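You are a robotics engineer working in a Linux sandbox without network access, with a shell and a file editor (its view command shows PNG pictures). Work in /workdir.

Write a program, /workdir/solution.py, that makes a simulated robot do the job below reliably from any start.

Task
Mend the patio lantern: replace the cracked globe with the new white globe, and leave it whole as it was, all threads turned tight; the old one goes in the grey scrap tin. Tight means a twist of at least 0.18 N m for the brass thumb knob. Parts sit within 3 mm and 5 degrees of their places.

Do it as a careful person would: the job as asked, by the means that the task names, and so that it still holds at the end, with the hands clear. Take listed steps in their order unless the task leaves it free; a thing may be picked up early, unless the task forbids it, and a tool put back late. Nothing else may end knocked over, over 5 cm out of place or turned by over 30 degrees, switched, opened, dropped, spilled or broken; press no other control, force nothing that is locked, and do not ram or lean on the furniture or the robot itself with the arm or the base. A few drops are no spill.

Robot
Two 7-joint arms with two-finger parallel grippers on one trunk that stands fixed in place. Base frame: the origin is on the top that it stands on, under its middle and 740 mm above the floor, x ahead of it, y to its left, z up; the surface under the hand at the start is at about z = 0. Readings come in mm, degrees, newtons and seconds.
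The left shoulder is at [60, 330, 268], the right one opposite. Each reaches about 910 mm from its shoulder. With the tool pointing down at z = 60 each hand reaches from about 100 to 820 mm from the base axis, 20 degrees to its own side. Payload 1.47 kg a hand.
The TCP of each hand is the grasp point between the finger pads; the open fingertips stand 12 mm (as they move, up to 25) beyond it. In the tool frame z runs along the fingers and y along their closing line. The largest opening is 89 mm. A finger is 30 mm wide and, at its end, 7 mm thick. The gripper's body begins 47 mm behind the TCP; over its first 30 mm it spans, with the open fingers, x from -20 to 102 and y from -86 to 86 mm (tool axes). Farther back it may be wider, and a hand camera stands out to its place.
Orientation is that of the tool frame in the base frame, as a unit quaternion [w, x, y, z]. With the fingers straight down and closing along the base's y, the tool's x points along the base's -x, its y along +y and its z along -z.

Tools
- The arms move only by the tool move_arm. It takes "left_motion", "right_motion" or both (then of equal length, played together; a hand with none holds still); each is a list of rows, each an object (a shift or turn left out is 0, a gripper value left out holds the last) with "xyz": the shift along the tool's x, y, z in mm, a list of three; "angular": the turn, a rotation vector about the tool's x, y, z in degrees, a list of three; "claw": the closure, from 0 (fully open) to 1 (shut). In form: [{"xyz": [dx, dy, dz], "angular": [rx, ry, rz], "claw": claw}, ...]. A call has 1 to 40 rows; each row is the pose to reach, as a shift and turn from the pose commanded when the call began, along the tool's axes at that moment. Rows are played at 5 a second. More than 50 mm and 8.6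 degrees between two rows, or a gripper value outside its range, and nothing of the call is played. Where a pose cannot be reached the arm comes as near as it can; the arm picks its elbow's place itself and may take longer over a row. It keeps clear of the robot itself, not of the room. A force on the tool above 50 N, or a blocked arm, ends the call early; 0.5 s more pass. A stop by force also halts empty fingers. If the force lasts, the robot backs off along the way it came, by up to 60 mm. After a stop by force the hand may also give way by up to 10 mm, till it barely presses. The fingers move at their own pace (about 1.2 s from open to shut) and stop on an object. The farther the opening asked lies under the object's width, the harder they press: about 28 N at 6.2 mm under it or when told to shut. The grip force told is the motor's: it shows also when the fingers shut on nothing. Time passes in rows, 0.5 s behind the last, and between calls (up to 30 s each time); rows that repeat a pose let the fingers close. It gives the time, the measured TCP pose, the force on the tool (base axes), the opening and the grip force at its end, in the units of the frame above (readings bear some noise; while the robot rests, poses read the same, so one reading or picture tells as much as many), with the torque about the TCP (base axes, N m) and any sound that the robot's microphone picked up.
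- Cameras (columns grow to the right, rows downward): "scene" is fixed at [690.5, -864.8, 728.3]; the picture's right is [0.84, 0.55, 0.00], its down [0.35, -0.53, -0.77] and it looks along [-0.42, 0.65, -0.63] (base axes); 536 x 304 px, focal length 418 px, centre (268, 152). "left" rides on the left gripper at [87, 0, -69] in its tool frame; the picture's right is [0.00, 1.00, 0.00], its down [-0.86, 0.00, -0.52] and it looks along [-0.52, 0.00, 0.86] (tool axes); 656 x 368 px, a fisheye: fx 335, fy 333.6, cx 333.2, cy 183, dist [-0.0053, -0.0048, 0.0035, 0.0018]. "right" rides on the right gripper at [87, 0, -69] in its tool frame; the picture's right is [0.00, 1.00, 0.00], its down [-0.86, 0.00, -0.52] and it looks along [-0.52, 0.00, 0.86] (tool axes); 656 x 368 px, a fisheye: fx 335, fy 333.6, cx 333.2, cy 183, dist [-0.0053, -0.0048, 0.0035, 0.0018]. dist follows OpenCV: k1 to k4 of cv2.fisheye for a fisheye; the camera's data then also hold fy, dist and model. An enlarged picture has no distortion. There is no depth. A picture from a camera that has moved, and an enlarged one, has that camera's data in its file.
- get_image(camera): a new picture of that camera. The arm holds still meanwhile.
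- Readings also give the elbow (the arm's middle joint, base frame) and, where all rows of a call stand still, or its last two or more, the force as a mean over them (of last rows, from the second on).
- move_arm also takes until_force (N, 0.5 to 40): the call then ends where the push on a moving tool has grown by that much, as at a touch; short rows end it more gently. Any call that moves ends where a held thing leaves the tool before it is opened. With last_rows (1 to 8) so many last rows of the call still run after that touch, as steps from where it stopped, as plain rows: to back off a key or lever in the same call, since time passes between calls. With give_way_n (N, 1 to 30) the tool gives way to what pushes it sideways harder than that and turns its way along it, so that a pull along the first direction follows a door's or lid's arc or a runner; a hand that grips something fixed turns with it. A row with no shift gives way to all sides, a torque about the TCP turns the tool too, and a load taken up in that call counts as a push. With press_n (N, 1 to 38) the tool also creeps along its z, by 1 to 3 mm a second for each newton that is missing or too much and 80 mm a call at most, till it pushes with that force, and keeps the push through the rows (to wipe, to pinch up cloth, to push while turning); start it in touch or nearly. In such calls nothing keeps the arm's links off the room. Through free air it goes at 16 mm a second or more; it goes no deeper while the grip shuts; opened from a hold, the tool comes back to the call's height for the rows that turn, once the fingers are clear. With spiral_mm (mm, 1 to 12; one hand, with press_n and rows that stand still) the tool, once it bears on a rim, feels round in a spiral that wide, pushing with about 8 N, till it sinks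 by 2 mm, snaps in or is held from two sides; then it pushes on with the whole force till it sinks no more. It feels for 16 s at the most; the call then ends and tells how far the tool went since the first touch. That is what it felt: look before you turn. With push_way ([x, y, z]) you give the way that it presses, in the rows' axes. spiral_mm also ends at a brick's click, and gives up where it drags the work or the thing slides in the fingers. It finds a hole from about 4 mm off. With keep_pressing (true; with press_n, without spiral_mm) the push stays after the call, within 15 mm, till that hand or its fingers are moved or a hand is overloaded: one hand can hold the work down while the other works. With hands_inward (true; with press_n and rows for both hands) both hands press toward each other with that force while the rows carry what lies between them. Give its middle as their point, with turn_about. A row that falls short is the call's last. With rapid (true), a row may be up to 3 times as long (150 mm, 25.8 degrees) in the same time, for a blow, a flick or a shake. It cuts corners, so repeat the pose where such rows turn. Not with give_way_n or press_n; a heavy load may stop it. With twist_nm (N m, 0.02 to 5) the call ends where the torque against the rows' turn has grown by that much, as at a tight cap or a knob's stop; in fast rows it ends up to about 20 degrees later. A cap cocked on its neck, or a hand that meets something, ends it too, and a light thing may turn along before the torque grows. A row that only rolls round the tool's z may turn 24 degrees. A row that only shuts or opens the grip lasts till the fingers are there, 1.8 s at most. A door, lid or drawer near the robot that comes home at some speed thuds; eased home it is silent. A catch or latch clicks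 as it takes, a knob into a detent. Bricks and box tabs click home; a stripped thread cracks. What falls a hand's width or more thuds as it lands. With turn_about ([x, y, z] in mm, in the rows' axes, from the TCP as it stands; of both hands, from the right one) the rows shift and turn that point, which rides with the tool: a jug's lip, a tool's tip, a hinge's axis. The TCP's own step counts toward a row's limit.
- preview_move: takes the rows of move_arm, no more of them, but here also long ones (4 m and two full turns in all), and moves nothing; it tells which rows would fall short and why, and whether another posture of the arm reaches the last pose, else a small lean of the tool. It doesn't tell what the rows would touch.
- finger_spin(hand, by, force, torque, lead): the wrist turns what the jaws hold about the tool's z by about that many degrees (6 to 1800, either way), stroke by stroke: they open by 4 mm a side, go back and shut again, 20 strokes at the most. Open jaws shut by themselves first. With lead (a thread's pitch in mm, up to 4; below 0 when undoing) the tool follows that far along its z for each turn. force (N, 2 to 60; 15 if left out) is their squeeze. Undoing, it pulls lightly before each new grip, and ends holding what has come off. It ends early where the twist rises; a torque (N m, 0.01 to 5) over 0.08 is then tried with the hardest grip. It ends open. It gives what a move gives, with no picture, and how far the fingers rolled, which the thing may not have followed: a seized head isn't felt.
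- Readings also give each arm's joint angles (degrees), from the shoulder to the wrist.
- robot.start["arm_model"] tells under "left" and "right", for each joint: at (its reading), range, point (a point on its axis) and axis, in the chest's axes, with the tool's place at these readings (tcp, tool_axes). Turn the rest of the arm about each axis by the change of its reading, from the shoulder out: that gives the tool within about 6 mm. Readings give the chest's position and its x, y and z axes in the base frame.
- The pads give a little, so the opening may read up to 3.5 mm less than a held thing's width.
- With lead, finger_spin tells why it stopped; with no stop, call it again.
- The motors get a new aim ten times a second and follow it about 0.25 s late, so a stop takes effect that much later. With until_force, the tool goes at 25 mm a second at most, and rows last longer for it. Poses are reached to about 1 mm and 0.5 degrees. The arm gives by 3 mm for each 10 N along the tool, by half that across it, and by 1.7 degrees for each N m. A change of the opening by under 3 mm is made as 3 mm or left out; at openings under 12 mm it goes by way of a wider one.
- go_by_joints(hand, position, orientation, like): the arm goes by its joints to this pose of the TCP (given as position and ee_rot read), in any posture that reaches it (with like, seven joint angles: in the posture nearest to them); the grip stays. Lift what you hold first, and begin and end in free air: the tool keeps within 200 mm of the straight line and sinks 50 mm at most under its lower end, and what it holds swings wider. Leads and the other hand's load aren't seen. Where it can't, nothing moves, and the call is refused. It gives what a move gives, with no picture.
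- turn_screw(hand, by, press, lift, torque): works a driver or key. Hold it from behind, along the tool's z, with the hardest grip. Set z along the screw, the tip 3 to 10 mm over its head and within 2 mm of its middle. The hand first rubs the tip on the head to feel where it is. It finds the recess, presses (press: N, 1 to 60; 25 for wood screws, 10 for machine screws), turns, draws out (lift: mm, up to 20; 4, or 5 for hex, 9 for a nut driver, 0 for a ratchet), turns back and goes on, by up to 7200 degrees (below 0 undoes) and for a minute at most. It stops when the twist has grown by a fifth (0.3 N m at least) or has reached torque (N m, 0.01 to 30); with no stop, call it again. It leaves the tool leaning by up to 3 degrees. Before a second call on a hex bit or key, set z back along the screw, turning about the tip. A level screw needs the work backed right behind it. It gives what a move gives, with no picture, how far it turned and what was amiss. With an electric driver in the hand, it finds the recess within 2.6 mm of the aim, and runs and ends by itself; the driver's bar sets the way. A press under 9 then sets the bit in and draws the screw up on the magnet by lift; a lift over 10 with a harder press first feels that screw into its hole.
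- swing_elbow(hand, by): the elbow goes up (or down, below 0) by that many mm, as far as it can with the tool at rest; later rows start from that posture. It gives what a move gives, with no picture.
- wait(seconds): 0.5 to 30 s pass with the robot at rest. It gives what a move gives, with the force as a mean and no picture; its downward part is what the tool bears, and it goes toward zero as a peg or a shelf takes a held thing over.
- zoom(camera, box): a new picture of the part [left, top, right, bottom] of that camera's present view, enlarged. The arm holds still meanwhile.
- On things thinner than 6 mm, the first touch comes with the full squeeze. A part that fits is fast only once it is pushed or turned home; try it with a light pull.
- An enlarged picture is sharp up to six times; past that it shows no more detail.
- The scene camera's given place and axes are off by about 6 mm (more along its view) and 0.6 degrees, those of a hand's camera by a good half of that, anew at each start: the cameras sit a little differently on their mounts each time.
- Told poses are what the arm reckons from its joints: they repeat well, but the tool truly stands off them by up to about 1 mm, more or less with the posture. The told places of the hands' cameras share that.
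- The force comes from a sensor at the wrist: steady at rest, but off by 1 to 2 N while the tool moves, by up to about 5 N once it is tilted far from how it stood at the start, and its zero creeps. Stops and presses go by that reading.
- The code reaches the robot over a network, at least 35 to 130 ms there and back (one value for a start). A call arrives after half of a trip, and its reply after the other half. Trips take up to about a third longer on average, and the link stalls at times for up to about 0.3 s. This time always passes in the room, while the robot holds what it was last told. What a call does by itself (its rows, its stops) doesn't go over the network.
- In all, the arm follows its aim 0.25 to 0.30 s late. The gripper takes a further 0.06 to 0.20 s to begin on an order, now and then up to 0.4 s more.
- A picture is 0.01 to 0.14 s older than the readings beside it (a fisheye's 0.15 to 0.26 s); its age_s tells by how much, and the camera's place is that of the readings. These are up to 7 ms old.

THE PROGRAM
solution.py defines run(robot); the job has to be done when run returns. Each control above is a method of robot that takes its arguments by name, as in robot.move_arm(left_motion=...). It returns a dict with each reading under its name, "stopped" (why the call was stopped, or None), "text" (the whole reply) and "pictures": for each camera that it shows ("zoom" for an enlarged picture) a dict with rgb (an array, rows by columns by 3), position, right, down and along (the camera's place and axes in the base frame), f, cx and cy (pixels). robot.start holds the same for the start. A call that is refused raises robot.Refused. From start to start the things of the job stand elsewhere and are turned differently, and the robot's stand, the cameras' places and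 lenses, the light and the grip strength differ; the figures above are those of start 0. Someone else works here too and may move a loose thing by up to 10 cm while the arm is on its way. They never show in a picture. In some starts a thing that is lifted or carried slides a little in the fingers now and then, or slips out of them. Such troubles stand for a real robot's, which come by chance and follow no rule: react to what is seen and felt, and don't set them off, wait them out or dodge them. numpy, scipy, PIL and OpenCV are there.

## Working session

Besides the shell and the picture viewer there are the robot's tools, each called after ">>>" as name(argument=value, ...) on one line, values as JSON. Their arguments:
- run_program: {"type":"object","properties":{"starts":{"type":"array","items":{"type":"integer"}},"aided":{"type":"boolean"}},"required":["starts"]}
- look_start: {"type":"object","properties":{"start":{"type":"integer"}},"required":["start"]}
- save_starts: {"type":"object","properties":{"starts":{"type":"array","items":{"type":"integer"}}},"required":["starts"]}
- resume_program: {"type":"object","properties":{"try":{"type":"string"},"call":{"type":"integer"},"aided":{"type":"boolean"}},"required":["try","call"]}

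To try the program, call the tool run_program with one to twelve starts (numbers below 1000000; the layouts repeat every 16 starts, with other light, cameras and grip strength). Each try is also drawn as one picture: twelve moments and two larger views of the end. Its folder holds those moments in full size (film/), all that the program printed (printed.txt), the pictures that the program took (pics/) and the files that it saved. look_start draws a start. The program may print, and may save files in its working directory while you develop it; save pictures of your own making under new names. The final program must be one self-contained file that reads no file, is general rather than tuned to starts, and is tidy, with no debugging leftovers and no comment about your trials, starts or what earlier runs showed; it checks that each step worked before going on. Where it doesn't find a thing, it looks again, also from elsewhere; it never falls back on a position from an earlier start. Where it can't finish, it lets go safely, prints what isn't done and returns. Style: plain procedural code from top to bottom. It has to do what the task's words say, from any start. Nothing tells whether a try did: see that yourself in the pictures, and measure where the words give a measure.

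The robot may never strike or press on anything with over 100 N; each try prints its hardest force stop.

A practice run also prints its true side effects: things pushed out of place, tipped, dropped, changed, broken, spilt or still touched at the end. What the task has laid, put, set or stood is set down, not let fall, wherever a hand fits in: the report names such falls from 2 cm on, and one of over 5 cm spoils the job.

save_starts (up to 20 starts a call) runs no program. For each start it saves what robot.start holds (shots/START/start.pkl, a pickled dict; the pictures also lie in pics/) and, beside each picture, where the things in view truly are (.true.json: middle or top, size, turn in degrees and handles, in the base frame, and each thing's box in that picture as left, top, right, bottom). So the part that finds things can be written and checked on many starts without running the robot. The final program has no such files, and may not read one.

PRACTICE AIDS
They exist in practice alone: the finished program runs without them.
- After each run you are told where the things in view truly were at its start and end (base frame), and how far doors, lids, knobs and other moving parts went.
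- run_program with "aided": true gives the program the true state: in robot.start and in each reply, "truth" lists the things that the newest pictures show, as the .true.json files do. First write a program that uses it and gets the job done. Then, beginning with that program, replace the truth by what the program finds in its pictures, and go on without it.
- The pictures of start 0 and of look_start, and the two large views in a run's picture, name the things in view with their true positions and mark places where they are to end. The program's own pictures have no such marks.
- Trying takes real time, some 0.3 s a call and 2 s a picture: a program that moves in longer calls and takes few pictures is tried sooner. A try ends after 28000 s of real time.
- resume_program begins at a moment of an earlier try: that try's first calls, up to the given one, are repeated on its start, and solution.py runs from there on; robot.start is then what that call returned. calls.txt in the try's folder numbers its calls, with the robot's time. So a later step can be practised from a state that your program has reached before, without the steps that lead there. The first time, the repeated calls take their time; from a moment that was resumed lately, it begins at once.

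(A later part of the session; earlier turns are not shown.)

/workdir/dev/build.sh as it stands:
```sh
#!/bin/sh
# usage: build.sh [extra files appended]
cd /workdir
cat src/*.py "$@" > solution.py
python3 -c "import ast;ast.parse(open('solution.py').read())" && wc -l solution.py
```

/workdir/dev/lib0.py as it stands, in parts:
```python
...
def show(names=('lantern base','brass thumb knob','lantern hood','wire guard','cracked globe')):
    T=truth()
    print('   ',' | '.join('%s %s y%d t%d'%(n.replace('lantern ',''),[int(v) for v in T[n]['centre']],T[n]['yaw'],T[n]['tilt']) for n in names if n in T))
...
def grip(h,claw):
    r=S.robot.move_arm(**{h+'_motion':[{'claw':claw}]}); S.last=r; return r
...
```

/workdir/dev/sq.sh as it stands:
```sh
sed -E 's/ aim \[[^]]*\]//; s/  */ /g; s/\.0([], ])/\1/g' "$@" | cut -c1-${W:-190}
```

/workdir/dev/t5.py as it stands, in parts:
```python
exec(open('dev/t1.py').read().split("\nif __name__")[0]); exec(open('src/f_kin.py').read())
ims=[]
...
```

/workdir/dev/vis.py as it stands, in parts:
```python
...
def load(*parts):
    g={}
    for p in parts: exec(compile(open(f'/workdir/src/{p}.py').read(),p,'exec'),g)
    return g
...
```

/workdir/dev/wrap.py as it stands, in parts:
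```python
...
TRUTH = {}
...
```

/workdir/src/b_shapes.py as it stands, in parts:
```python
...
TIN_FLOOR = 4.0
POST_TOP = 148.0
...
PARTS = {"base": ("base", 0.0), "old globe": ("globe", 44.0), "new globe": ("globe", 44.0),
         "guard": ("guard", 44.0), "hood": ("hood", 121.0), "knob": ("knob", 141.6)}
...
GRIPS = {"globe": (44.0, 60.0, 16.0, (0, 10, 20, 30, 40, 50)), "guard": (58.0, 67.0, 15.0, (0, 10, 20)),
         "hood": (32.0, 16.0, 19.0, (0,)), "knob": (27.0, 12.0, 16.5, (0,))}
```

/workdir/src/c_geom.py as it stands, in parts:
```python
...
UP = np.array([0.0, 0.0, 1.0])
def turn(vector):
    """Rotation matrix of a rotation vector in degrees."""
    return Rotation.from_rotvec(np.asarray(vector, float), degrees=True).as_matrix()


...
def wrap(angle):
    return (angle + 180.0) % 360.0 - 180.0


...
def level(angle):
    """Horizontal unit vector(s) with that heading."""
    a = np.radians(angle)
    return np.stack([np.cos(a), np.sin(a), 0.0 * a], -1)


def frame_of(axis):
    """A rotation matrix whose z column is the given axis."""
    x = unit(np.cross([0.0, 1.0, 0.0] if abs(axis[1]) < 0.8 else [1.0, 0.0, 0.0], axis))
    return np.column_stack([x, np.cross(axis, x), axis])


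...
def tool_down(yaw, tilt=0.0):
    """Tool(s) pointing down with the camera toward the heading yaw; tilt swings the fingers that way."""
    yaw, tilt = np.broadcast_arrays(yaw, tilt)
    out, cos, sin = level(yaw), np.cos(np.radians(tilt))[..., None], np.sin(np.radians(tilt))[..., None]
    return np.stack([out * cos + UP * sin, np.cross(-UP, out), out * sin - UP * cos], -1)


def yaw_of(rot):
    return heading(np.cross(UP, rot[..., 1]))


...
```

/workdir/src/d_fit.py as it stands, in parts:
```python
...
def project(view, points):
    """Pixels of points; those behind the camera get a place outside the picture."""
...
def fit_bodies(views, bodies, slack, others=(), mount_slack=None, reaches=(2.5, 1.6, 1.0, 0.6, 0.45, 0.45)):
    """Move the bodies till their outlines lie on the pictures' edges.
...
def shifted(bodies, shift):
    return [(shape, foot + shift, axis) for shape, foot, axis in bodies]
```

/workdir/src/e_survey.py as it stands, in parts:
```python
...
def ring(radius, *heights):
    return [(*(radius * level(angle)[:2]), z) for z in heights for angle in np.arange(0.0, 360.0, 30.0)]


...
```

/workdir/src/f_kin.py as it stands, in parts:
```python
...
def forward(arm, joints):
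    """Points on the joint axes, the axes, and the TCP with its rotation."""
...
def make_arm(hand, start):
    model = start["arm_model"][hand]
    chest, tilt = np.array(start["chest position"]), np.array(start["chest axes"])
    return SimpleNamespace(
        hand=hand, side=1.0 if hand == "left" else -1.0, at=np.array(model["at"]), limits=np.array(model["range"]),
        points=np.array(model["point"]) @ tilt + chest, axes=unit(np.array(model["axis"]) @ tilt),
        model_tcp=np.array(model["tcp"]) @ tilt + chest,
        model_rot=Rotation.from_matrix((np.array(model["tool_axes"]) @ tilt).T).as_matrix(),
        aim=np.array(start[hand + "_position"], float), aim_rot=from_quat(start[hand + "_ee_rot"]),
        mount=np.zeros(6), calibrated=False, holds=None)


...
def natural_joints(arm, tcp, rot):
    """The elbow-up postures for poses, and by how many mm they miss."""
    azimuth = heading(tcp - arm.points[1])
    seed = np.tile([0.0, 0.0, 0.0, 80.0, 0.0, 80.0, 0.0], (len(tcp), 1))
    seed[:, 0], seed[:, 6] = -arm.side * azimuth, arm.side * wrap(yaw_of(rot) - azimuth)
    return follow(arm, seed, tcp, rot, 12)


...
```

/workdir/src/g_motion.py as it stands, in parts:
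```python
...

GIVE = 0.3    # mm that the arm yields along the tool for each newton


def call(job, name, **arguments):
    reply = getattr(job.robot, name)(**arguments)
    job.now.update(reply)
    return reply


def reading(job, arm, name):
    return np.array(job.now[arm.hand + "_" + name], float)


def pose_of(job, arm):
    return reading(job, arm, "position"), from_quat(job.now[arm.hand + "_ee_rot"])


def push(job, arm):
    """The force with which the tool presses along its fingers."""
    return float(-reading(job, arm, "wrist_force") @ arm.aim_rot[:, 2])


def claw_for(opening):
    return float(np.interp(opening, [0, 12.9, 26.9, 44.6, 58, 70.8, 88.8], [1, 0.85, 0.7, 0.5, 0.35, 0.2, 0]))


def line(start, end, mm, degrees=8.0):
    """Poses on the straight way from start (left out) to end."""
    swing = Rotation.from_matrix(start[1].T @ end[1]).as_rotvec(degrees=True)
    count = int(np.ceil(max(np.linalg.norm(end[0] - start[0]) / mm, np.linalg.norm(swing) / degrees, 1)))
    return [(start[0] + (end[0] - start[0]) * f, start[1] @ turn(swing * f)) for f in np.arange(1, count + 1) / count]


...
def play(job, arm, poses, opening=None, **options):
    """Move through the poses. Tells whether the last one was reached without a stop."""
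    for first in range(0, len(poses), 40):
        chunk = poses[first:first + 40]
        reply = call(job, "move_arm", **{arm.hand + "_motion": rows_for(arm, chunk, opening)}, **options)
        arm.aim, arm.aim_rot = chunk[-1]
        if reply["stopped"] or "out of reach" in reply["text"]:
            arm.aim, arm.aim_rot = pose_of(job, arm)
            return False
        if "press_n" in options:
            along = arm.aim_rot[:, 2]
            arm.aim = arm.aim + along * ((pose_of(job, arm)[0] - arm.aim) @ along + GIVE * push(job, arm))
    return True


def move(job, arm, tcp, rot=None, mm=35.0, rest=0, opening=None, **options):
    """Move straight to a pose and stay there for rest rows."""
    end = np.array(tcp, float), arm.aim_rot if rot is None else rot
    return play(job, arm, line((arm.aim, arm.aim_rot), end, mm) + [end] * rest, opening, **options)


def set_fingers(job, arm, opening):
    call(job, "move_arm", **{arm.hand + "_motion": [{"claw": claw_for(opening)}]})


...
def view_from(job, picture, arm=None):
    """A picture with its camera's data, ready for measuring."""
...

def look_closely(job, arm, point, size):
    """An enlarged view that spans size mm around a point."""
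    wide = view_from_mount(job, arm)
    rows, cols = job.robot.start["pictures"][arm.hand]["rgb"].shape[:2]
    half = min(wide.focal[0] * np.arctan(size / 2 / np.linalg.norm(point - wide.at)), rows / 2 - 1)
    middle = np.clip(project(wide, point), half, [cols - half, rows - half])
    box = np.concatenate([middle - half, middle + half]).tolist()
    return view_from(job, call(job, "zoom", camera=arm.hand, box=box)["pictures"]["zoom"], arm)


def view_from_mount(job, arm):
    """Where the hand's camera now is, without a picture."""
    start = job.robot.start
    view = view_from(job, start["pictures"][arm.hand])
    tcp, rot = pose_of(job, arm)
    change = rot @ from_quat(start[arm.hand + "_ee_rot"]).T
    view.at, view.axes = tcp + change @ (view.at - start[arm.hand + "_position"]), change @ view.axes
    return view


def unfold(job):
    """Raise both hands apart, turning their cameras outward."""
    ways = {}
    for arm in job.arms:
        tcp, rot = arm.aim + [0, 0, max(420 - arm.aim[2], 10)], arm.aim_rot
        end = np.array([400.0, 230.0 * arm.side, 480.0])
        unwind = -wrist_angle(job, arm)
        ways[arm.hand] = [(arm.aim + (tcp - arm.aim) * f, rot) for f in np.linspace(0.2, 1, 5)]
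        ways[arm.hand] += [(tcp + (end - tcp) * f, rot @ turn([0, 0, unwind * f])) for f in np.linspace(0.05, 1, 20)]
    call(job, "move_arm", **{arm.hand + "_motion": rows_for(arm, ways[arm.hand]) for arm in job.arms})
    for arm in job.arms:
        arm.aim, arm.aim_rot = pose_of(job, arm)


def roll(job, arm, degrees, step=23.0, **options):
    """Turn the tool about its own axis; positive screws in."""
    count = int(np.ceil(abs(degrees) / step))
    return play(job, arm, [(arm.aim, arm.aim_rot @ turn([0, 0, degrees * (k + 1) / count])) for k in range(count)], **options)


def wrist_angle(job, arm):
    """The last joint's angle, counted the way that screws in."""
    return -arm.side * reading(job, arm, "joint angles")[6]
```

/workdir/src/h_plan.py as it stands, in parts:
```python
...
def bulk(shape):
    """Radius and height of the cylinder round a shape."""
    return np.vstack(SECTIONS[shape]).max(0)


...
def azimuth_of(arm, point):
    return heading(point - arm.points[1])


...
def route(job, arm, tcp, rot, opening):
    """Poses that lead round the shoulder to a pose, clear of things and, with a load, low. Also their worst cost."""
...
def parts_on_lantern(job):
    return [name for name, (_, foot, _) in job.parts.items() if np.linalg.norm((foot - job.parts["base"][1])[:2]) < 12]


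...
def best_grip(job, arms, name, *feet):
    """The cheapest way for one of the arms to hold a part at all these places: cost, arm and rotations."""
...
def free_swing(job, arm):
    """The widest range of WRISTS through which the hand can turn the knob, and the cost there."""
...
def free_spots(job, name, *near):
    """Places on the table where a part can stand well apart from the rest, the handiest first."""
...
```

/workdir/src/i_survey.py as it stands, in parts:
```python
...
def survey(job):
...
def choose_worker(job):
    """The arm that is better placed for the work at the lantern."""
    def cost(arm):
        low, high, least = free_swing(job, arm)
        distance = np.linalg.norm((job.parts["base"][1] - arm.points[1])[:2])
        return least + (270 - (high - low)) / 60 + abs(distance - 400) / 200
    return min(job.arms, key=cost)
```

```bash
cd /workdir; python3 - <<'E'
s=open('src/g_motion.py').read()
old=s[s.index('def look_closely'):s.index('def view_from_mount')]
new='''def look_closely(job, arm, bodies, margin):
    """An enlarged view of the bodies with a margin round them."""
    rims = [foot + np.array(ring(bulk(shape)[0] + margin, 0, bulk(shape)[1])) @ frame_of(axis).T for shape, foot, axis in bodies]
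    rows, cols = job.robot.start["pictures"][arm.hand]["rgb"].shape[:2]
    pixels = np.clip(project(view_from_mount(job, arm), np.vstack(rims)), 0, [cols, rows])
    half = np.clip(np.ptp(pixels, axis=0).max() / 2, 30, rows / 2 - 1)
    middle = np.clip((pixels.min(0) + pixels.max(0)) / 2, half, [cols - half, rows - half])
    box = np.concatenate([middle - half, middle + half]).tolist()
    return view_from(job, call(job, "zoom", camera=arm.hand, box=box)["pictures"]["zoom"], arm)


'''
s=s.replace(old,new)
old=s[s.index('        if "press_n" in options'):s.index('    return True\n\n\ndef move')]
s=s.replace(old,'')
s=s.replace('''def set_fingers(''','''def settle(job, arm, tcp, rot=None, tries=3):
    """Come down onto a pose in free air, and again while the readings show a miss."""
    rot = arm.aim_rot if rot is None else rot
    for _ in range(tries):
        play(job, arm, line((arm.aim, arm.aim_rot), (tcp + 4 * UP, rot), 35.0) + [(tcp, rot)] * 2)
        now, now_rot = pose_of(job, arm)
        lean = Rotation.from_matrix(now_rot @ arm.aim_rot.T).as_rotvec(degrees=True)
        arm.aim, arm.aim_rot = arm.aim + 0.75 * (now - arm.aim), turn(0.75 * lean) @ arm.aim_rot
        if np.linalg.norm((now - tcp) * [1, 1, 0.5]) < 0.5:
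            break
    arm.zero = reading(job, arm, "wrist_force")


def felt(job, arm):
    """The force on the tool, less what it read when it last settled in free air."""
    return reading(job, arm, "wrist_force") - arm.zero


def set_fingers(''')
old=s[s.index('def push(job'):s.index('def claw_for')]
s=s.replace(old,'')
s=s.replace('''GIVE = 0.3    # mm that the arm yields along the tool for each newton
''','''GIVE = np.array([0.15, 0.15, 0.3])    # mm that the upright tool yields for each newton


class Mishap(Exception):
    """A step went wrong and can be tried again."""


class Failure(Exception):
    """The job cannot go on."""
''')
open('src/g_motion.py','w').write(s)
s=open('src/f_kin.py').read()
s=s.replace("mount=np.zeros(6), calibrated=False, holds=None)","mount=np.zeros(6), zero=np.zeros(3), holds=None, grip=None)")
open('src/f_kin.py','w').write(s)
s=open('src/b_shapes.py').read()
s+='''# For each shape: the height of its foot just before it meets its seat or the post.
ENTRY = {"globe": 58.0, "guard": 120.0, "hood": 154.0, "knob": 154.0}
PITCH = 1.25
'''
open('src/b_shapes.py','w').write(s)
E
cat > src/j_handle.py <<'E'

# ---------------------------------------------------------------- locating parts from close by

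SEEN = 0.65    # the least score of an outline that is really there


def travel(job, arm, tcp, rot, opening=None):
    """Go to a pose through free air, and keep the elbow up."""
    poses, _ = route(job, arm, tcp, rot, opening or float(reading(job, arm, "opening")))
    play(job, arm, poses + poses[-1:], opening)
    check_held(job, arm)
    if np.linalg.norm(reading(job, arm, "position") - tcp) > 15:
        raise Mishap("the arm was stopped on its way")
    natural = forward(arm, natural_joints(arm, tcp[None], rot[None])[0])[0][0, 3]
    if np.linalg.norm(reading(job, arm, "elbow") - natural) > 50:
        call(job, "swing_elbow", hand=arm.hand, by=100)


def held_body(job, arm):
    shape, foot, axis = arm.grip
    tcp, rot = pose_of(job, arm)
    return shape, tcp + rot @ foot, rot @ axis


def check_held(job, arm):
    if arm.holds and reading(job, arm, "opening") < GRIPS[arm.grip[0]][0] - 5:
        raise Mishap("the %s slipped out" % arm.holds)


def group_of(job, name):
    """The parts that stand together with this one, from the bottom up."""
    together = [other for other in parts_on_lantern(job) if all(arm.holds != other for arm in job.arms)]
    return together if name in together else [name]


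def measure(job, view, names, radius, cover=()):
    """Find parts that stand together within a radius of their noted place and note where they are. Tells whether they show."""
    bodies = [job.parts[name] for name in names]
    others = [*cover, *(body for name, body in job.parts.items() if name not in names and all(a.holds != name for a in job.arms))]
    shift, score = search([view], bodies, radius, 1.5, others)
    if score < SEEN:
        return False
    bodies, _, _ = fit_bodies([view], shifted(bodies, shift), [(2.0, 0.1, 0.05)] * len(bodies), others)
    for name, (shape, foot, axis) in zip(names, bodies):
        job.parts[name] = shape, np.append(foot[:2], job.parts[name][1][2]), job.parts[name][2]
    return True


def measure_grip(job, arm, view, others=()):
    """Note how the held part sits in the fingers."""
    body = held_body(job, arm)
    (best,), (share,), _ = fit_bodies([view], [body], [(1.0, 0.2, 0.3)], others)
    (slid,), (slid_share,), _ = fit_bodies([view], [body], [(4.0, 4.0, 4.0)], others, reaches=(6, 4, 2.5, 1.6, 1, 0.6, 0.45, 0.45))
    shape, foot, axis = slid if slid_share > share + 0.1 else best
    arm.grip = shape, (foot - view.tcp) @ view.rot, axis @ view.rot
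    return max(share, slid_share)


def grip_pose(name, foot, rot):
    _, height, depth, _ = GRIPS[PARTS[name][0]]
    return foot + UP * height - depth * rot[:, 2]


def hover_over(job, arm, name, rot, opening):
    """Bring the open hand over a part, its fingertips above all that stands there, and locate the part."""
    for _ in range(3):
        names = group_of(job, name)
        top = max(job.parts[other][1][2] + bulk(job.parts[other][0])[1] for other in names)
        foot = job.parts[name][1]
        tcp = grip_pose(name, foot, rot)
        travel(job, arm, np.append(tcp[:2], top + 40), rot, opening)
        if not measure(job, look_closely(job, arm, [job.parts[other] for other in names], 16), names, 16):
            raise Mishap("the %s is not where it was" % name)
        if np.linalg.norm(job.parts[name][1] - foot) < 8:
            return


def calibrate(job, arm):
    """Fit the hand camera's true mounting to views of the whole lantern from three sides."""
    low, high, _ = free_swing(job, arm)
    wrists = np.linspace(max(low, -110), min(high, 110), 3)
    hover_over(job, arm, "knob", tool_down(azimuth_of(arm, job.parts["base"][1]) + wrists[0]), 89.0)
    names, foot = parts_on_lantern(job), job.parts["base"][1]
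    views = []
    for wrist in wrists:
        roll(job, arm, wrist_of(arm) - wrist)
        settle(job, arm, foot + UP * 198, tool_down(azimuth_of(arm, foot) + wrist), tries=1)
        views.append(look_closely(job, arm, [job.parts[name] for name in names], 14))
    bodies = [(PARTS[name][0], foot + UP * PARTS[name][1], UP) for name in names]
    hood = bodies[names.index("hood")]
    (found,), _, coarse = fit_bodies(views, [hood], [(5, 0.1, 0.05)], [b for b in bodies if b is not hood], (3, 0.3), (9, 6, 5, 3, 2))
    bodies = shifted(bodies, (found[1] - hood[1]) * [1, 1, 0])
    bodies, share, fine = fit_bodies(views, bodies, [(5, 0.1, 0.05)] * len(bodies), (), (3, 0.3), (2, 1.5, 1, 0.6, 0.5, 0.5))
    if share[names.index("hood")] < 0.5:
        raise Mishap("the lantern's outline does not fit its pictures")
    arm.mount = arm.mount + coarse + fine
    for name, (shape, found, _) in zip(names, bodies):
        job.parts[name] = shape, np.append(found[:2], PARTS[name][1]), UP


# ---------------------------------------------------------------- picking up and putting down


def grasp(job, arm, name):
    """Shut the fingers on a part and note how it sits."""
    set_fingers(job, arm, 0)
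    shape, foot, axis = job.parts[name]
    if abs(reading(job, arm, "opening") - GRIPS[shape][0]) > 4:
        raise Mishap("the fingers missed the " + name)
    tcp, rot = pose_of(job, arm)
    arm.holds, arm.grip = name, (shape, (foot - tcp) @ rot * [1, 0, 1], axis @ rot)


def release(job, arm):
    """Let go of what the hand holds and rise clear of it."""
    name, (shape, foot, axis) = arm.holds, held_body(job, arm)
    job.parts[name], arm.holds = (shape, foot, axis), None
    set_fingers(job, arm, min(GRIPS[shape][0] + 24, 89))
    top = max(job.parts[other][1][2] + bulk(job.parts[other][0])[1] for other in group_of(job, name))
    move(job, arm, np.append(arm.aim[:2], top + 40), rest=1)


def lift(job, arm):
    """Raise the held part clear of the table or the post."""
    height = held_body(job, arm)[1][2]
    clear = move(job, arm, arm.aim + UP * (POST_TOP + 10 - height if height > 30 else 25), mm=5, until_force=6)
    check_held(job, arm)
    if not clear:
        raise Mishap("the %s did not come free" % arm.holds)


def pick(job, arm, name, rot):
    opening = min(GRIPS[PARTS[name][0]][0] + 26, 89)
    hover_over(job, arm, name, rot, opening)
    tcp = grip_pose(name, job.parts[name][1], rot)
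    if not move(job, arm, tcp + UP * 12, rot, mm=5, until_force=5):
        raise Mishap("the fingers met something over the " + name)
    settle(job, arm, tcp, rot, tries=2)
    grasp(job, arm, name)
    lift(job, arm)


def carrying_pose(arm, foot, rot):
    """The pose, near rot, that has the held part upright with its foot there."""
    _, grip_foot, grip_axis = arm.grip
    rot = turn(np.degrees(np.cross(rot @ grip_axis, UP))) @ rot
    return foot - rot @ grip_foot, rot


def lower(job, arm, height):
    """Lower the held part till it touches, at most a little under a height. Gives the height of its foot."""
    drop = held_body(job, arm)[1][2] - height
    if drop < 12 or move(job, arm, arm.aim - UP * (drop - 6), mm=3, until_force=3):
        move(job, arm, arm.aim - UP * (min(drop, 6 if drop >= 12 else drop) + 4), mm=1.2, until_force=3)
    check_held(job, arm)
    return held_body(job, arm)[1][2]


def set_down(job, arm, foot, rot):
    """Stand the held part on the table or in the tin."""
    name = arm.holds
    travel(job, arm, *carrying_pose(arm, foot + UP * 42, rot))
    measure_grip(job, arm, look_closely(job, arm, [held_body(job, arm)], 10))
    settle(job, arm, *carrying_pose(arm, foot + UP * 30, rot), tries=1)
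    if abs(lower(job, arm, foot[2]) - foot[2]) > 6:
        raise Mishap("the %s met something on its way down" % name)
    release(job, arm)
    job.parts[name] = PARTS[name][0], np.append(job.parts[name][1][:2], foot[2]), UP


def line_up(job, arm, rot, height, radius):
    """Look at the held part and the lantern together, and bring the part over its seat at that height."""
    names = group_of(job, "base")
    view = look_closely(job, arm, [held_body(job, arm), *(job.parts[name] for name in names)], 6)
    check_held(job, arm)
    measure_grip(job, arm, view, [job.parts[name] for name in names])
    if not measure(job, view, names, radius, [held_body(job, arm)]):
        raise Mishap("the lantern is not where it was")
    seat = job.parts["new globe" if arm.holds == "guard" else "base"][1]
    settle(job, arm, *carrying_pose(arm, np.append(seat[:2], height), rot))


def stack(job, arm, rot):
    """Lower the held part onto its seat on the lantern, without letting go."""
    name, (shape, seat) = arm.holds, PARTS[arm.holds]
    seat = POST_TOP - 0.4 if name == "knob" else seat
    travel(job, arm, *carrying_pose(arm, job.parts["base"][1] + UP * (POST_TOP + 14), rot))
    line_up(job, arm, rot, ENTRY[shape], 16)
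    for attempt in range(8):
        if attempt or ENTRY[shape] < POST_TOP:
            line_up(job, arm, rot, ENTRY[shape], 6)
        if attempt > 1:
            settle(job, arm, arm.aim + 1.3 * level(120.0 * attempt + 60 * (attempt > 4)))
        if lower(job, arm, seat) < seat + 2.5:
            return
        move(job, arm, arm.aim + UP * (ENTRY[shape] + 4 - held_body(job, arm)[1][2]), mm=6)
    raise Mishap("the %s does not go onto its seat" % name)


def lay_aside(job, arm, name):
    """Take a part off the lantern, unless the hand has it already, and stand it on a free spot."""
    foot = job.parts[name][1]
    choices = [(*best_grip(job, [arm], name, foot, spot), spot) for spot in free_spots(job, name, foot)[:10]]
    _, _, (first, second), spot = min(choices, key=lambda c: c[0] + np.linalg.norm((c[3] - foot)[:2]) / 100)
    if not arm.holds:
        pick(job, arm, name, first)
    set_down(job, arm, spot, second)


def discard_globe(job, arm):
    goal = job.tin[1] + UP * TIN_FLOOR
    _, _, (first, second) = best_grip(job, [arm], "old globe", job.parts["old globe"][1], goal)
    pick(job, arm, "old globe", first)
    set_down(job, arm, goal, second)


def put_on(job, arm, name):
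    seat = job.parts["base"][1] + UP * PARTS[name][1]
    _, _, (first, second) = best_grip(job, [arm], name, job.parts[name][1], seat)
    pick(job, arm, name, first)
    stack(job, arm, second)
    if name != "knob":
        release(job, arm)
        job.parts[name] = PARTS[name][0], np.append(job.parts[name][1][:2], seat[2]), UP
E
cat > src/k_knob.py <<'E'

# ---------------------------------------------------------------- the thread
# The hand bears down while it turns the knob, so that friction keeps the lantern from turning along.

TRAVEL = 6.0    # mm that the knob rises before it comes off


def twist(job, arm):
    """The torque that resists screwing in; below 0 it resists unscrewing."""
    return float(reading(job, arm, "wrist_torque")[2])


def bear(job, arm, force):
    """Press down with a force and yield to any push from the side."""
    for _ in range(6):
        excess = felt(job, arm) - UP * force
        if abs(excess[2]) < 1.5 + 0.05 * force and np.linalg.norm(excess[:2]) < 1.5:
            return
        move(job, arm, arm.aim + GIVE * np.clip(excess, -12, 12), rest=1)


def screw(job, arm, degrees, step, **options):
    """Turn the held knob and follow its thread. Gives how far the hand turned."""
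    before = wrist_of(arm)
    count = int(np.ceil(abs(degrees) / step))
    poses = [(arm.aim - UP * PITCH * angle / 360, arm.aim_rot @ turn([0, 0, angle])) for angle in degrees * np.arange(1, count + 1) / count]
    play(job, arm, poses, **options)
    return before - wrist_of(arm)


def take_knob(job, arm, wrist, risen, deeper=0.0):
    """Take a new, well centred hold of the knob with the hand at that wrist angle."""
    if arm.holds:
        bear(job, arm, 0)
        arm.holds = None
        set_fingers(job, arm, 50)
    names = parts_on_lantern(job)
    foot = np.append(job.parts["base"][1][:2], PARTS["knob"][1] + risen)
    job.parts["knob"] = "knob", foot, UP
    move(job, arm, grip_pose("knob", foot, arm.aim_rot) + UP * 14, tool_down(yaw_of(arm.aim_rot)), opening=50)
    roll(job, arm, wrist_of(arm) - wrist)
    rot = tool_down(azimuth_of(arm, foot) + wrist)
    if not measure(job, look_closely(job, arm, [job.parts[name] for name in names], 4), names, 8):
        raise Mishap("the lantern is not where it was")
    settle(job, arm, grip_pose("knob", job.parts["knob"][1], rot) - UP * deeper, rot)
    grasp(job, arm, "knob")


def is_attached(job, arm):
    """Pull lightly at the held knob."""
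    bear(job, arm, 0)
    start = arm.aim
    move(job, arm, start + UP * 3, mm=1.5, rest=2)
    pull = -felt(job, arm)[2]
    if pull > 3:
        move(job, arm, start, mm=1.5)
    return pull > 3


def unscrew(job, arm):
    """Undo the knob and end with it in the hand."""
    low, high, _ = free_swing(job, arm)
    take_knob(job, arm, low, 0.0, deeper=1.5)
    bear(job, arm, 30)
    turned = -screw(job, arm, -48, 2.0)
    while turned < 3000:
        take_knob(job, arm, low, min(PITCH * turned / 360, TRAVEL))
        bear(job, arm, 8)
        turned -= screw(job, arm, low - high, 8.0)
        if turned > 1300 and not is_attached(job, arm):
            job.parts["knob"] = held_body(job, arm)
            return lift(job, arm)
    raise Failure("the knob does not come off")


def screw_on(job, arm):
    """Run the held knob down the post and tighten it."""
    low, high, _ = free_swing(job, arm)
    turned = 0.0
    while turned < 3000:
        bear(job, arm, 8)
        stroke = wrist_of(arm) - low
        done = screw(job, arm, stroke, 6.0, twist_nm=0.1)
        turned += done
        if done < stroke - 5 and turned > 1000:
            break
        if turned < 400 and not is_attached(job, arm):
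            raise Mishap("the knob did not catch the thread")
        take_knob(job, arm, high, max(TRAVEL - PITCH * turned / 360, 0))
    take_knob(job, arm, high, 0.0, deeper=1.5)
    bear(job, arm, 30)
    for _ in range(8):
        screw(job, arm, 6, 2.0)
    bear(job, arm, 0)
    release(job, arm)
E
cat > src/z_run.py <<'E'

# ---------------------------------------------------------------- the job


def run(robot):
    job = SimpleNamespace(robot=robot, now=dict(robot.start), arms=[make_arm(hand, robot.start) for hand in ("left", "right")])
    survey(job)
    arm = choose_worker(job)
    calibrate(job, arm)
    unscrew(job, arm)
    for name in ("knob", "hood", "guard"):
        lay_aside(job, arm, name)
    discard_globe(job, arm)
    for name in ("new globe", "guard", "hood", "knob"):
        put_on(job, arm, name)
    screw_on(job, arm)
    travel(job, arm, arm.aim + UP * 0.1, arm.aim_rot)
E
python3 - <<'E'
s=open('/workdir/src/g_motion.py').read()
s=s.replace('''def wrist_angle(job, arm):
    """The last joint's angle, counted the way that screws in."""
    return -arm.side * reading(job, arm, "joint angles")[6]
''','''def wrist_of(arm):
    """How far the camera is turned from the arm's own direction; it falls as the hand screws in."""
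    return wrap(yaw_of(arm.aim_rot) - azimuth_of(arm, arm.aim))
''').replace('unwind = -wrist_angle(job, arm)','unwind = arm.side * reading(job, arm, "joint angles")[6]')
open('/workdir/src/g_motion.py','w').write(s)
s=open('/workdir/src/j_handle.py').read()
s=s.replace("    pick(job, arm, name, first)\n    stack(job, arm, second)","    pick(job, arm, name, first)\n    if name == \"knob\":\n        second = tool_down(azimuth_of(arm, seat) + free_swing(job, arm)[1])\n    stack(job, arm, second)")
open('/workdir/src/j_handle.py','w').write(s)
E
cat > dev/trace.py <<'E'

# ---- dev tracing
TN={'base':'lantern base','new globe':'new white globe','old globe':'cracked globe','guard':'wire guard','hood':'lantern hood','knob':'brass thumb knob'}
def f1(v): return '['+' '.join('%.1f'%x for x in np.atleast_1d(v))+']'
def terr(name, body):
    t=TRUTH.get(TN[name])
    if not t: return ''
    h={'base':148,'globe':70,'guard':75,'hood':21,'knob':19}[body[0]]
    return '%s err%s tilt %.1f/%s'%(name,f1(body[1]+body[2]*h/2-t['centre']),np.degrees(np.arccos(np.clip(body[2][2],-1,1))),t.get('tilt'))
def hs(job,arm): return 'p%s F%s T%.2f w%.0f op%.1f'%(f1(reading(job,arm,'position')),f1(felt(job,arm)),twist(job,arm),wrist_of(arm),reading(job,arm,'opening'))
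def kn():
    k,b=TRUTH.get('brass thumb knob'),TRUTH.get('lantern base')
    return ' knob%s y%s base%s y%s'%(f1(k['centre']),k['yaw'],f1(b['centre'][:2]),b['yaw']) if k and b else ''
def traced(name,show):
    f=globals().get(name)
    if f is None: return
    def g(*a,**k):
        job=a[0]
        try: r=f(*a,**k)
        except Exception as e:
            if not getattr(e,'_t',0): print('#%d t%.0f %s RAISED %r'%(job.robot.k,job.now['t'],name,e)); e._t=1
            raise
        s=show(r,*a,**k)
        if s is not None: print('#%d t%.0f %s %s'%(job.robot.k,job.now['t'],name,s))
        return r
    globals()[name]=g
_search=search; LAST={}
def search(*a,**k):
    r=_search(*a,**k); LAST['s']=r; return r
traced('measure',lambda r,job,view,names,*a,**k:'%s s%.2f %s '%(r,LAST['s'][1],f1(LAST['s'][0][:2]))+' '.join(terr(n,job.parts[n]).split(' tilt')[0] for n in names))
traced('measure_grip',lambda r,job,arm,*a,**k:'share %.2f grip%s '%(r,f1(arm.grip[1]))+terr(arm.holds,held_body(job,arm)))
traced('calibrate',lambda r,job,arm:'%s %s %s '%(arm.hand,f1(arm.mount[:3]),f1(np.degrees(arm.mount[3:])))+terr('base',job.parts['base']))
traced('settle',lambda r,job,arm,tcp,*a,**k:f1(reading(job,arm,'position')-tcp) if np.linalg.norm((reading(job,arm,'position')-tcp)*[1,1,.5])>.5 and k.get('tries',3)>1 else None)
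traced('grasp',lambda r,job,arm,name:name+' '+hs(job,arm))
traced('bear',lambda r,job,arm,f:'%s '%f+hs(job,arm) if f else None)
traced('screw',lambda r,job,arm,d,*a,**k:'%.0f/%.0f '%(r,d)+hs(job,arm)+kn())
traced('is_attached',lambda r,job,arm:str(r)+' '+hs(job,arm))
traced('lower',lambda r,job,arm,h:'%s %.1f/%.1f '%(arm.holds,r,h)+hs(job,arm))
traced('route',lambda r,job,arm,tcp,*a:'to%s n%d cost %.1f'%(f1(tcp),len(r[0]),r[1]) if r[1]>3 else None)
for _n in ('survey','lay_aside','put_on','discard_globe','unscrew','screw_on'): traced(_n,lambda r,job,*a:' '.join(x for x in a if isinstance(x,str))+' DONE')
for _n in ('travel','lift','pick','stack','set_down','hover_over','take_knob'): traced(_n,lambda *a,**k:None)
E
dev/build.sh dev/trace.py dev/wrap.py
```

```text
1298 solution.py
```

>>> run_program(starts=[0], aided=true)

```text
start 0: the program crashed; ended at 277 s after 180 calls; force stops 0; side effects: lantern guard is still touched; picture: runs/018_start0/film.png
truly, at the start (base frame, mm): lantern base middle [411.0, -463.0, 74.0], turned -177.0 degrees; new white globe middle [497.0, -229.0, 35.0], turned -18.0 degrees; wire guard middle [411.0, -463.0, 82.0], turned -177.0 degrees; lantern hood middle [411.0, -463.0, 131.0], turned -177.0 degrees; brass thumb knob middle [411.0, -463.0, 151.0], turned -177.0 degrees; cracked globe middle [411.0, -463.0, 79.0], turned -177.0 degrees; lantern scrap top [226.0, 14.0, 4.0], turned -45.0 degrees; lantern leaflet middle [583.0, -19.0, 133.0], turned -31.0 degrees; grey scrap tin middle [226.0, 14.0, 15.0], turned -45.0 degrees
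truly, at the end (base frame, mm): lantern base middle [410.0, -464.0, 74.0], turned -178.0 degrees; new white globe middle [497.0, -229.0, 35.0], turned -18.0 degrees; wire guard middle [442.0, -324.0, 38.0], turned -138.0 degrees; lantern hood middle [368.0, -227.0, 11.0], turned -91.0 degrees; brass thumb knob middle [369.0, -346.0, 10.0], turned 19.0 degrees; cracked globe middle [410.0, -464.0, 79.0], turned -178.0 degrees; lantern scrap top [226.0, 14.0, 4.0], turned -45.0 degrees; lantern leaflet middle [583.0, -19.0, 133.0], turned -31.0 degrees; grey scrap tin middle [226.0, 14.0, 15.0], turned -45.0 degrees
Traceback (most recent call last):
  File "solution.py", line 1296, in run
    try: _run(w)
         ~~~~^^^
  File "solution.py", line 1215, in run
    lay_aside(job, arm, name)
    ~~~~~~~~~^^^^^^^^^^^^^^^^
  File "solution.py", line 1239, in g
    try: r=f(*a,**k)
           ~^^^^^^^^
  File "solution.py", line 1089, in lay_aside
    set_down(job, arm, spot, second)
    ~~~~~~~~^^^^^^^^^^^^^^^^^^^^^^^^
  File "solution.py", line 1239, in g
    try: r=f(*a,**k)
           ~^^^^^^^^
  File "solution.py", line 1047, in set_down
    if abs(lower(job, arm, foot[2]) - foot[2]) > 6:
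           ~~~~~^^^^^^^^^^^^^^^^^^^
  File "solution.py", line 1239, in g
    try: r=f(*a,**k)
           ~^^^^^^^^
  File "solution.py", line 1037, in lower
    check_held(job, arm)
    ~~~~~~~~~~^^^^^^^^^^
  File "solution.py", line 909, in check_held
    raise Mishap("the %s slipped out" % arm.holds)
<run_path>.Mishap: the guard slipped out
```

```bash
cd /workdir; wc -l src/*.py | tail -1; W=200 dev/sq.sh runs/018_start0/log.txt | grep -v '^ File\|^  ' | head -90
```

```text
 1220 totalbash: dev/sq.sh: Permission denied
```

```bash
cd /workdir; chmod +x dev/sq.sh; wc -l src/*.py; W=200 dev/sq.sh runs/018_start0/log.txt | grep -v '^ File\|^  ' | head -80
```

```text
   13 src/a_head.py
   27 src/b_shapes.py
   62 src/c_geom.py
  220 src/d_fit.py
   87 src/e_survey.py
   71 src/f_kin.py
  156 src/g_motion.py
  180 src/h_plan.py
   66 src/i_survey.py
  226 src/j_handle.py
   95 src/k_knob.py
   17 src/z_run.py
 1220 total
#15 t22 survey DONE
#17 t30 measure True s0.93 [2 -5.5] base err[1 1.7 0] old globe err[0.6 1.8 0] guard err[0.7 1.4 -0.5] hood err[0.5 1.4 0.5] knob err[-0.1 0.9 0.1]
#25 t37 calibrate right [2.3 0.1 -1.3] [0 0.2 -0] base err[-1 -0.3 0] tilt 0.0/0
#28 t42 measure True s0.91 [-0.5 1] base err[-1.1 0.2 0] old globe err[-1.5 0.7 0] guard err[-1.4 0.1 -0.5] hood err[-1.2 0.1 0.5] knob err[-1.6 -0.1 0.1]
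#30 t46 grasp knob p[409.5 -463.9 168.5] F[0.8 -1.5 -0.1] T0.00 w-135 op26.9
#36 t52 bear 30 p[409.9 -463.6 166.4] F[-3.7 1.2 25.9] T0.06 w-135 op26.9
#37 t57 screw -48/-48 p[410.2 -463.1 166.2] F[-1.3 1.8 24.7] T-0.06 w-87 op26.5 knob[411 -463 151] y-134 base[411 -463] y-177.0
#47 t66 measure True s0.93 [1 -0.5] base err[-0.6 -0.4 0] old globe err[-1.5 0.9 0] guard err[-0.8 -0.5 -0.5] hood err[-0.7 0.5 0.5] knob err[-1 -0.5 0.3]
#49 t70 grasp knob p[410.1 -463.7 170.4] F[0.2 -0.4 0.3] T0.02 w-135 op26.9
#53 t73 bear 8 p[410.1 -463.7 170.4] F[-0.1 0.2 7.2] T-0.02 w-135 op26.9
#54 t81 screw -270/-270 p[410 -463.4 171.1] F[-2.1 2.7 7.9] T-0.02 w135 op26.9 knob[411 -464 152] y136 base[411 -463] y-177.0
#62 t90 measure True s0.92 [-0.5 -0.5] base err[-0.9 -0.7 0] old globe err[-2 0.4 0] guard err[-1.1 -0.7 -0.5] hood err[-0.9 0.2 0.5] knob err[-1.3 -0.8 0.2]
#65 t94 grasp knob p[409.5 -464 171.7] F[0.1 -0.1 0.3] T0.00 w-135 op26.9
#69 t98 bear 8 p[409.5 -464 171.7] F[-0.6 0.6 7] T-0.02 w-135 op26.9
#70 t106 screw -270/-270 p[409.7 -463.2 172.6] F[-2.3 3.2 7.9] T-0.03 w135 op26.9 knob[411 -464 153] y46 base[411 -464] y-177.0
#78 t114 measure True s0.94 [-0.5 -0.5] base err[-1.2 -0 0] old globe err[-2.5 0.9 0] guard err[-1.4 -0.1 -0.5] hood err[-1.2 -0.1 0.5] knob err[-1.4 -0.1 0.1]
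#80 t118 grasp knob p[409.9 -463.8 172.2] F[-0.1 0.5 0.1] T0.02 w-135 op26.9
#83 t121 bear 8 p[409.9 -463.9 172.2] F[-0.5 1 6.9] T0.00 w-135 op26.9
#84 t128 screw -270/-270 p[410.1 -463.7 172.7] F[-0.8 0.1 6.3] T-0.02 w135 op26.9 knob[411 -464 154] y-44 base[411 -464] y-177.0
#92 t137 measure True s0.92 [1 -0.5] base err[-0.3 0.1 0] old globe err[-1.5 0.4 0] guard err[-0.5 -0 -0.5] hood err[-0.7 -0.2 0.5] knob err[-0.9 -0.1 0.1]
#94 t140 grasp knob p[409.9 -463.9 173.1] F[-0.5 0.9 0.1] T0.00 w-135 op26.9
#100 t146 bear 8 p[409.9 -463.9 173.1] F[-0.3 -0.1 7.7] T0.01 w-135 op26.9
#101 t154 screw -270/-270 p[410 -463.4 173.8] F[-0.9 -0.2 8] T-0.03 w135 op26.9 knob[411 -464 155] y-134 base[411 -464] y-177.0
#110 t164 measure True s0.91 [-0.5 -0.5] base err[-0.8 0.2 0] old globe err[-2 -0.1 0] guard err[-1 0.1 -0.5] hood err[-0.9 -0 0.5] knob err[-1.1 0.1 0]
#113 t168 settle [0.1 -0.6 0.4]
#114 t169 grasp knob p[409.7 -464 174.2] F[-0.8 1.6 0.1] T0.00 w-135 op26.9
#120 t175 bear 8 p[409.7 -463.8 174.3] F[0.1 0.1 7.7] T0.01 w-135 op26.9
#121 t183 screw -270/-270 p[410.2 -463.5 174.9] F[-2 2.4 8.6] T-0.03 w135 op26.9 knob[411 -464 156] y136 base[411 -464] y-177.0
#128 t190 is_attached True p[409.8 -463.4 175] F[-1.8 0.6 0.1] T0.01 w135 op26.9
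#134 t197 measure True s0.94 [-0.5 1] base err[0.4 -0.2 0] old globe err[-0.5 0.9 0] guard err[0.4 0.8 -0.5] hood err[0.6 0.7 0.5] knob err[0.7 0.1 -0]
#136 t201 grasp knob p[409.9 -463.1 174.8] F[0.7 -2.1 0.3] T0.01 w-135 op26.9
#140 t204 bear 8 p[409.9 -463.2 174.8] F[0.3 -0.5 7.2] T-0.01 w-135 op26.9
#141 t212 screw -270/-270 p[409.7 -464.5 175.4] F[-0.3 -3.9 6.4] T0.01 w135 op26.9 knob[410 -463 157] y46 base[410 -464] y-178.0
#148 t219 is_attached False p[409.4 -465.2 177.6] F[0 0 -0.7] T0.01 w135 op26.9
#149 t220 unscrew DONE
#151 t223 measure_grip share 0.97 grip[-0.4 -0.2 29.5] knob err[-1 -1.7 -1.2] tilt 1.8/1
#154 t229 lower knob -1.1/0 p[368 -348.5 28.4] F[0.1 0.1 0.7] T0.00 w90 op26.9
#156 t231 lay_aside knob DONE
#158 t236 measure True s0.93 [-1 -1] base err[-1 0.3 0] old globe err[-2.7 0.9 0] guard err[-1 0.3 -0.5] hood err[-1 0.2 0.5]
#161 t240 settle [0.4 0.4 -0.1]
#162 t242 grasp hood p[409.4 -463.4 156] F[0 0 0.2] T0.00 w-0 op32.0
#165 t247 measure_grip share 0.82 grip[-0.6 -0.1 35.1] hood err[-1.6 -1.1 0.9] tilt 0.1/0
#168 t252 lower hood 0.4/0 p[367.8 -228.1 35.5] F[-0.3 0.1 0.4] T0.00 w15 op32.0
#170 t254 lay_aside hood DONE
#172 t257 measure True s0.94 [0.5 0.5] base err[-1 0.5 0] old globe err[-2.2 1.9 0] guard err[-0.9 0.7 -0.5]
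#175 t264 grasp guard p[409.3 -463.8 126] F[0 0 0.3] T0.01 w0 op57.5
#178 t273 measure_grip share 0.88 grip[0.7 -0.2 81.4] guard err[-0.6 -0.1 0.7] tilt 0.7/0
#180 t276 lower RAISED Mishap('the guard slipped out')
Traceback (most recent call last):
<run_path>.Mishap: the guard slipped out
```

```bash
cd /workdir; python3 - <<'E'
import pickle
C=pickle.load(open('runs/018_start0/calls.pkl','rb'))
for k in (153,154,176,177,179,180):
    c=C[k-1]; r=c['r']
    print(k,c['call'],{a:b for a,b in c['args'].items() if 'motion' not in a},r['t'],r['stopped'],r.get('right_position'),r.get('right_opening'),[l[:200] for l in r['text'].split('\n') if not l.startswith(('left_','right_','chest','t:'))])
print(sorted(r.keys()))
E
ls runs/018_start0 | grep -v pkl
```

```text
153 move_arm {'until_force': 3} 226.5 None [367.7, -348.2, 35.3] 26.9 ["right joints allow a turn about the tool's z of: [270.0, -80.0]"]
154 move_arm {'until_force': 3} 228.6 stopped in row 8 (right hand): the force on the tool changed by as much as was asked; the commanded pose now lies on the row's line, as far along as the tool got [368.0, -348.5, 28.4] 26.9 ["right joints allow a turn about the tool's z of: [270.0, -80.0]", "stopped in row 8 (right hand): the force on the tool changed by as much as was asked; the commanded pose now lies on the row's line, as far along as the tool got"]
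176 move_arm {'until_force': 6} 269.2 None [409.3, -463.5, 240.1] 57.5 ["right joints allow a turn about the tool's z of: [230.0, -230.0]"]
177 move_arm {} 273.1 None [440.8, -323.3, 123.6] 57.5 ["right joints allow a turn about the tool's z of: [210.0, -140.0]"]
179 move_arm {} 274.5 None [441.0, -323.7, 111.3] 57.5 ["right joints allow a turn about the tool's z of: [210.0, -140.0]"]
180 move_arm {'until_force': 3} 276.5 stopped in row 7 (right hand): the force on the tool changed by as much as was asked; the commanded pose now lies on the row's line, as far along as the tool got [443.1, -323.6, 98.9] 42.8 ["right joints allow a turn about the tool's z of: [200.0, -140.0]", "stopped in row 7 (right hand): the force on the tool changed by as much as was asked; the commanded pose now lies on the row's line, as far along as the tool got"]
['chest axes', 'chest position', 'left_ee_rot', 'left_elbow', 'left_grasp_force', 'left_joint angles', 'left_opening', 'left_position', 'left_wrist_force', 'left_wrist_torque', "right joints allow a turn about the tool's z of", 'right_ee_rot', 'right_elbow', 'right_grasp_force', 'right_joint angles', 'right_opening', 'right_position', 'right_wrist_force', 'right_wrist_torque', 'stopped', 'stopped in row 7 (right hand)', 't', 'text', 'truth']
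calls.txt
film
film.png
log.txt
pics
printed.txt
solution.py
```

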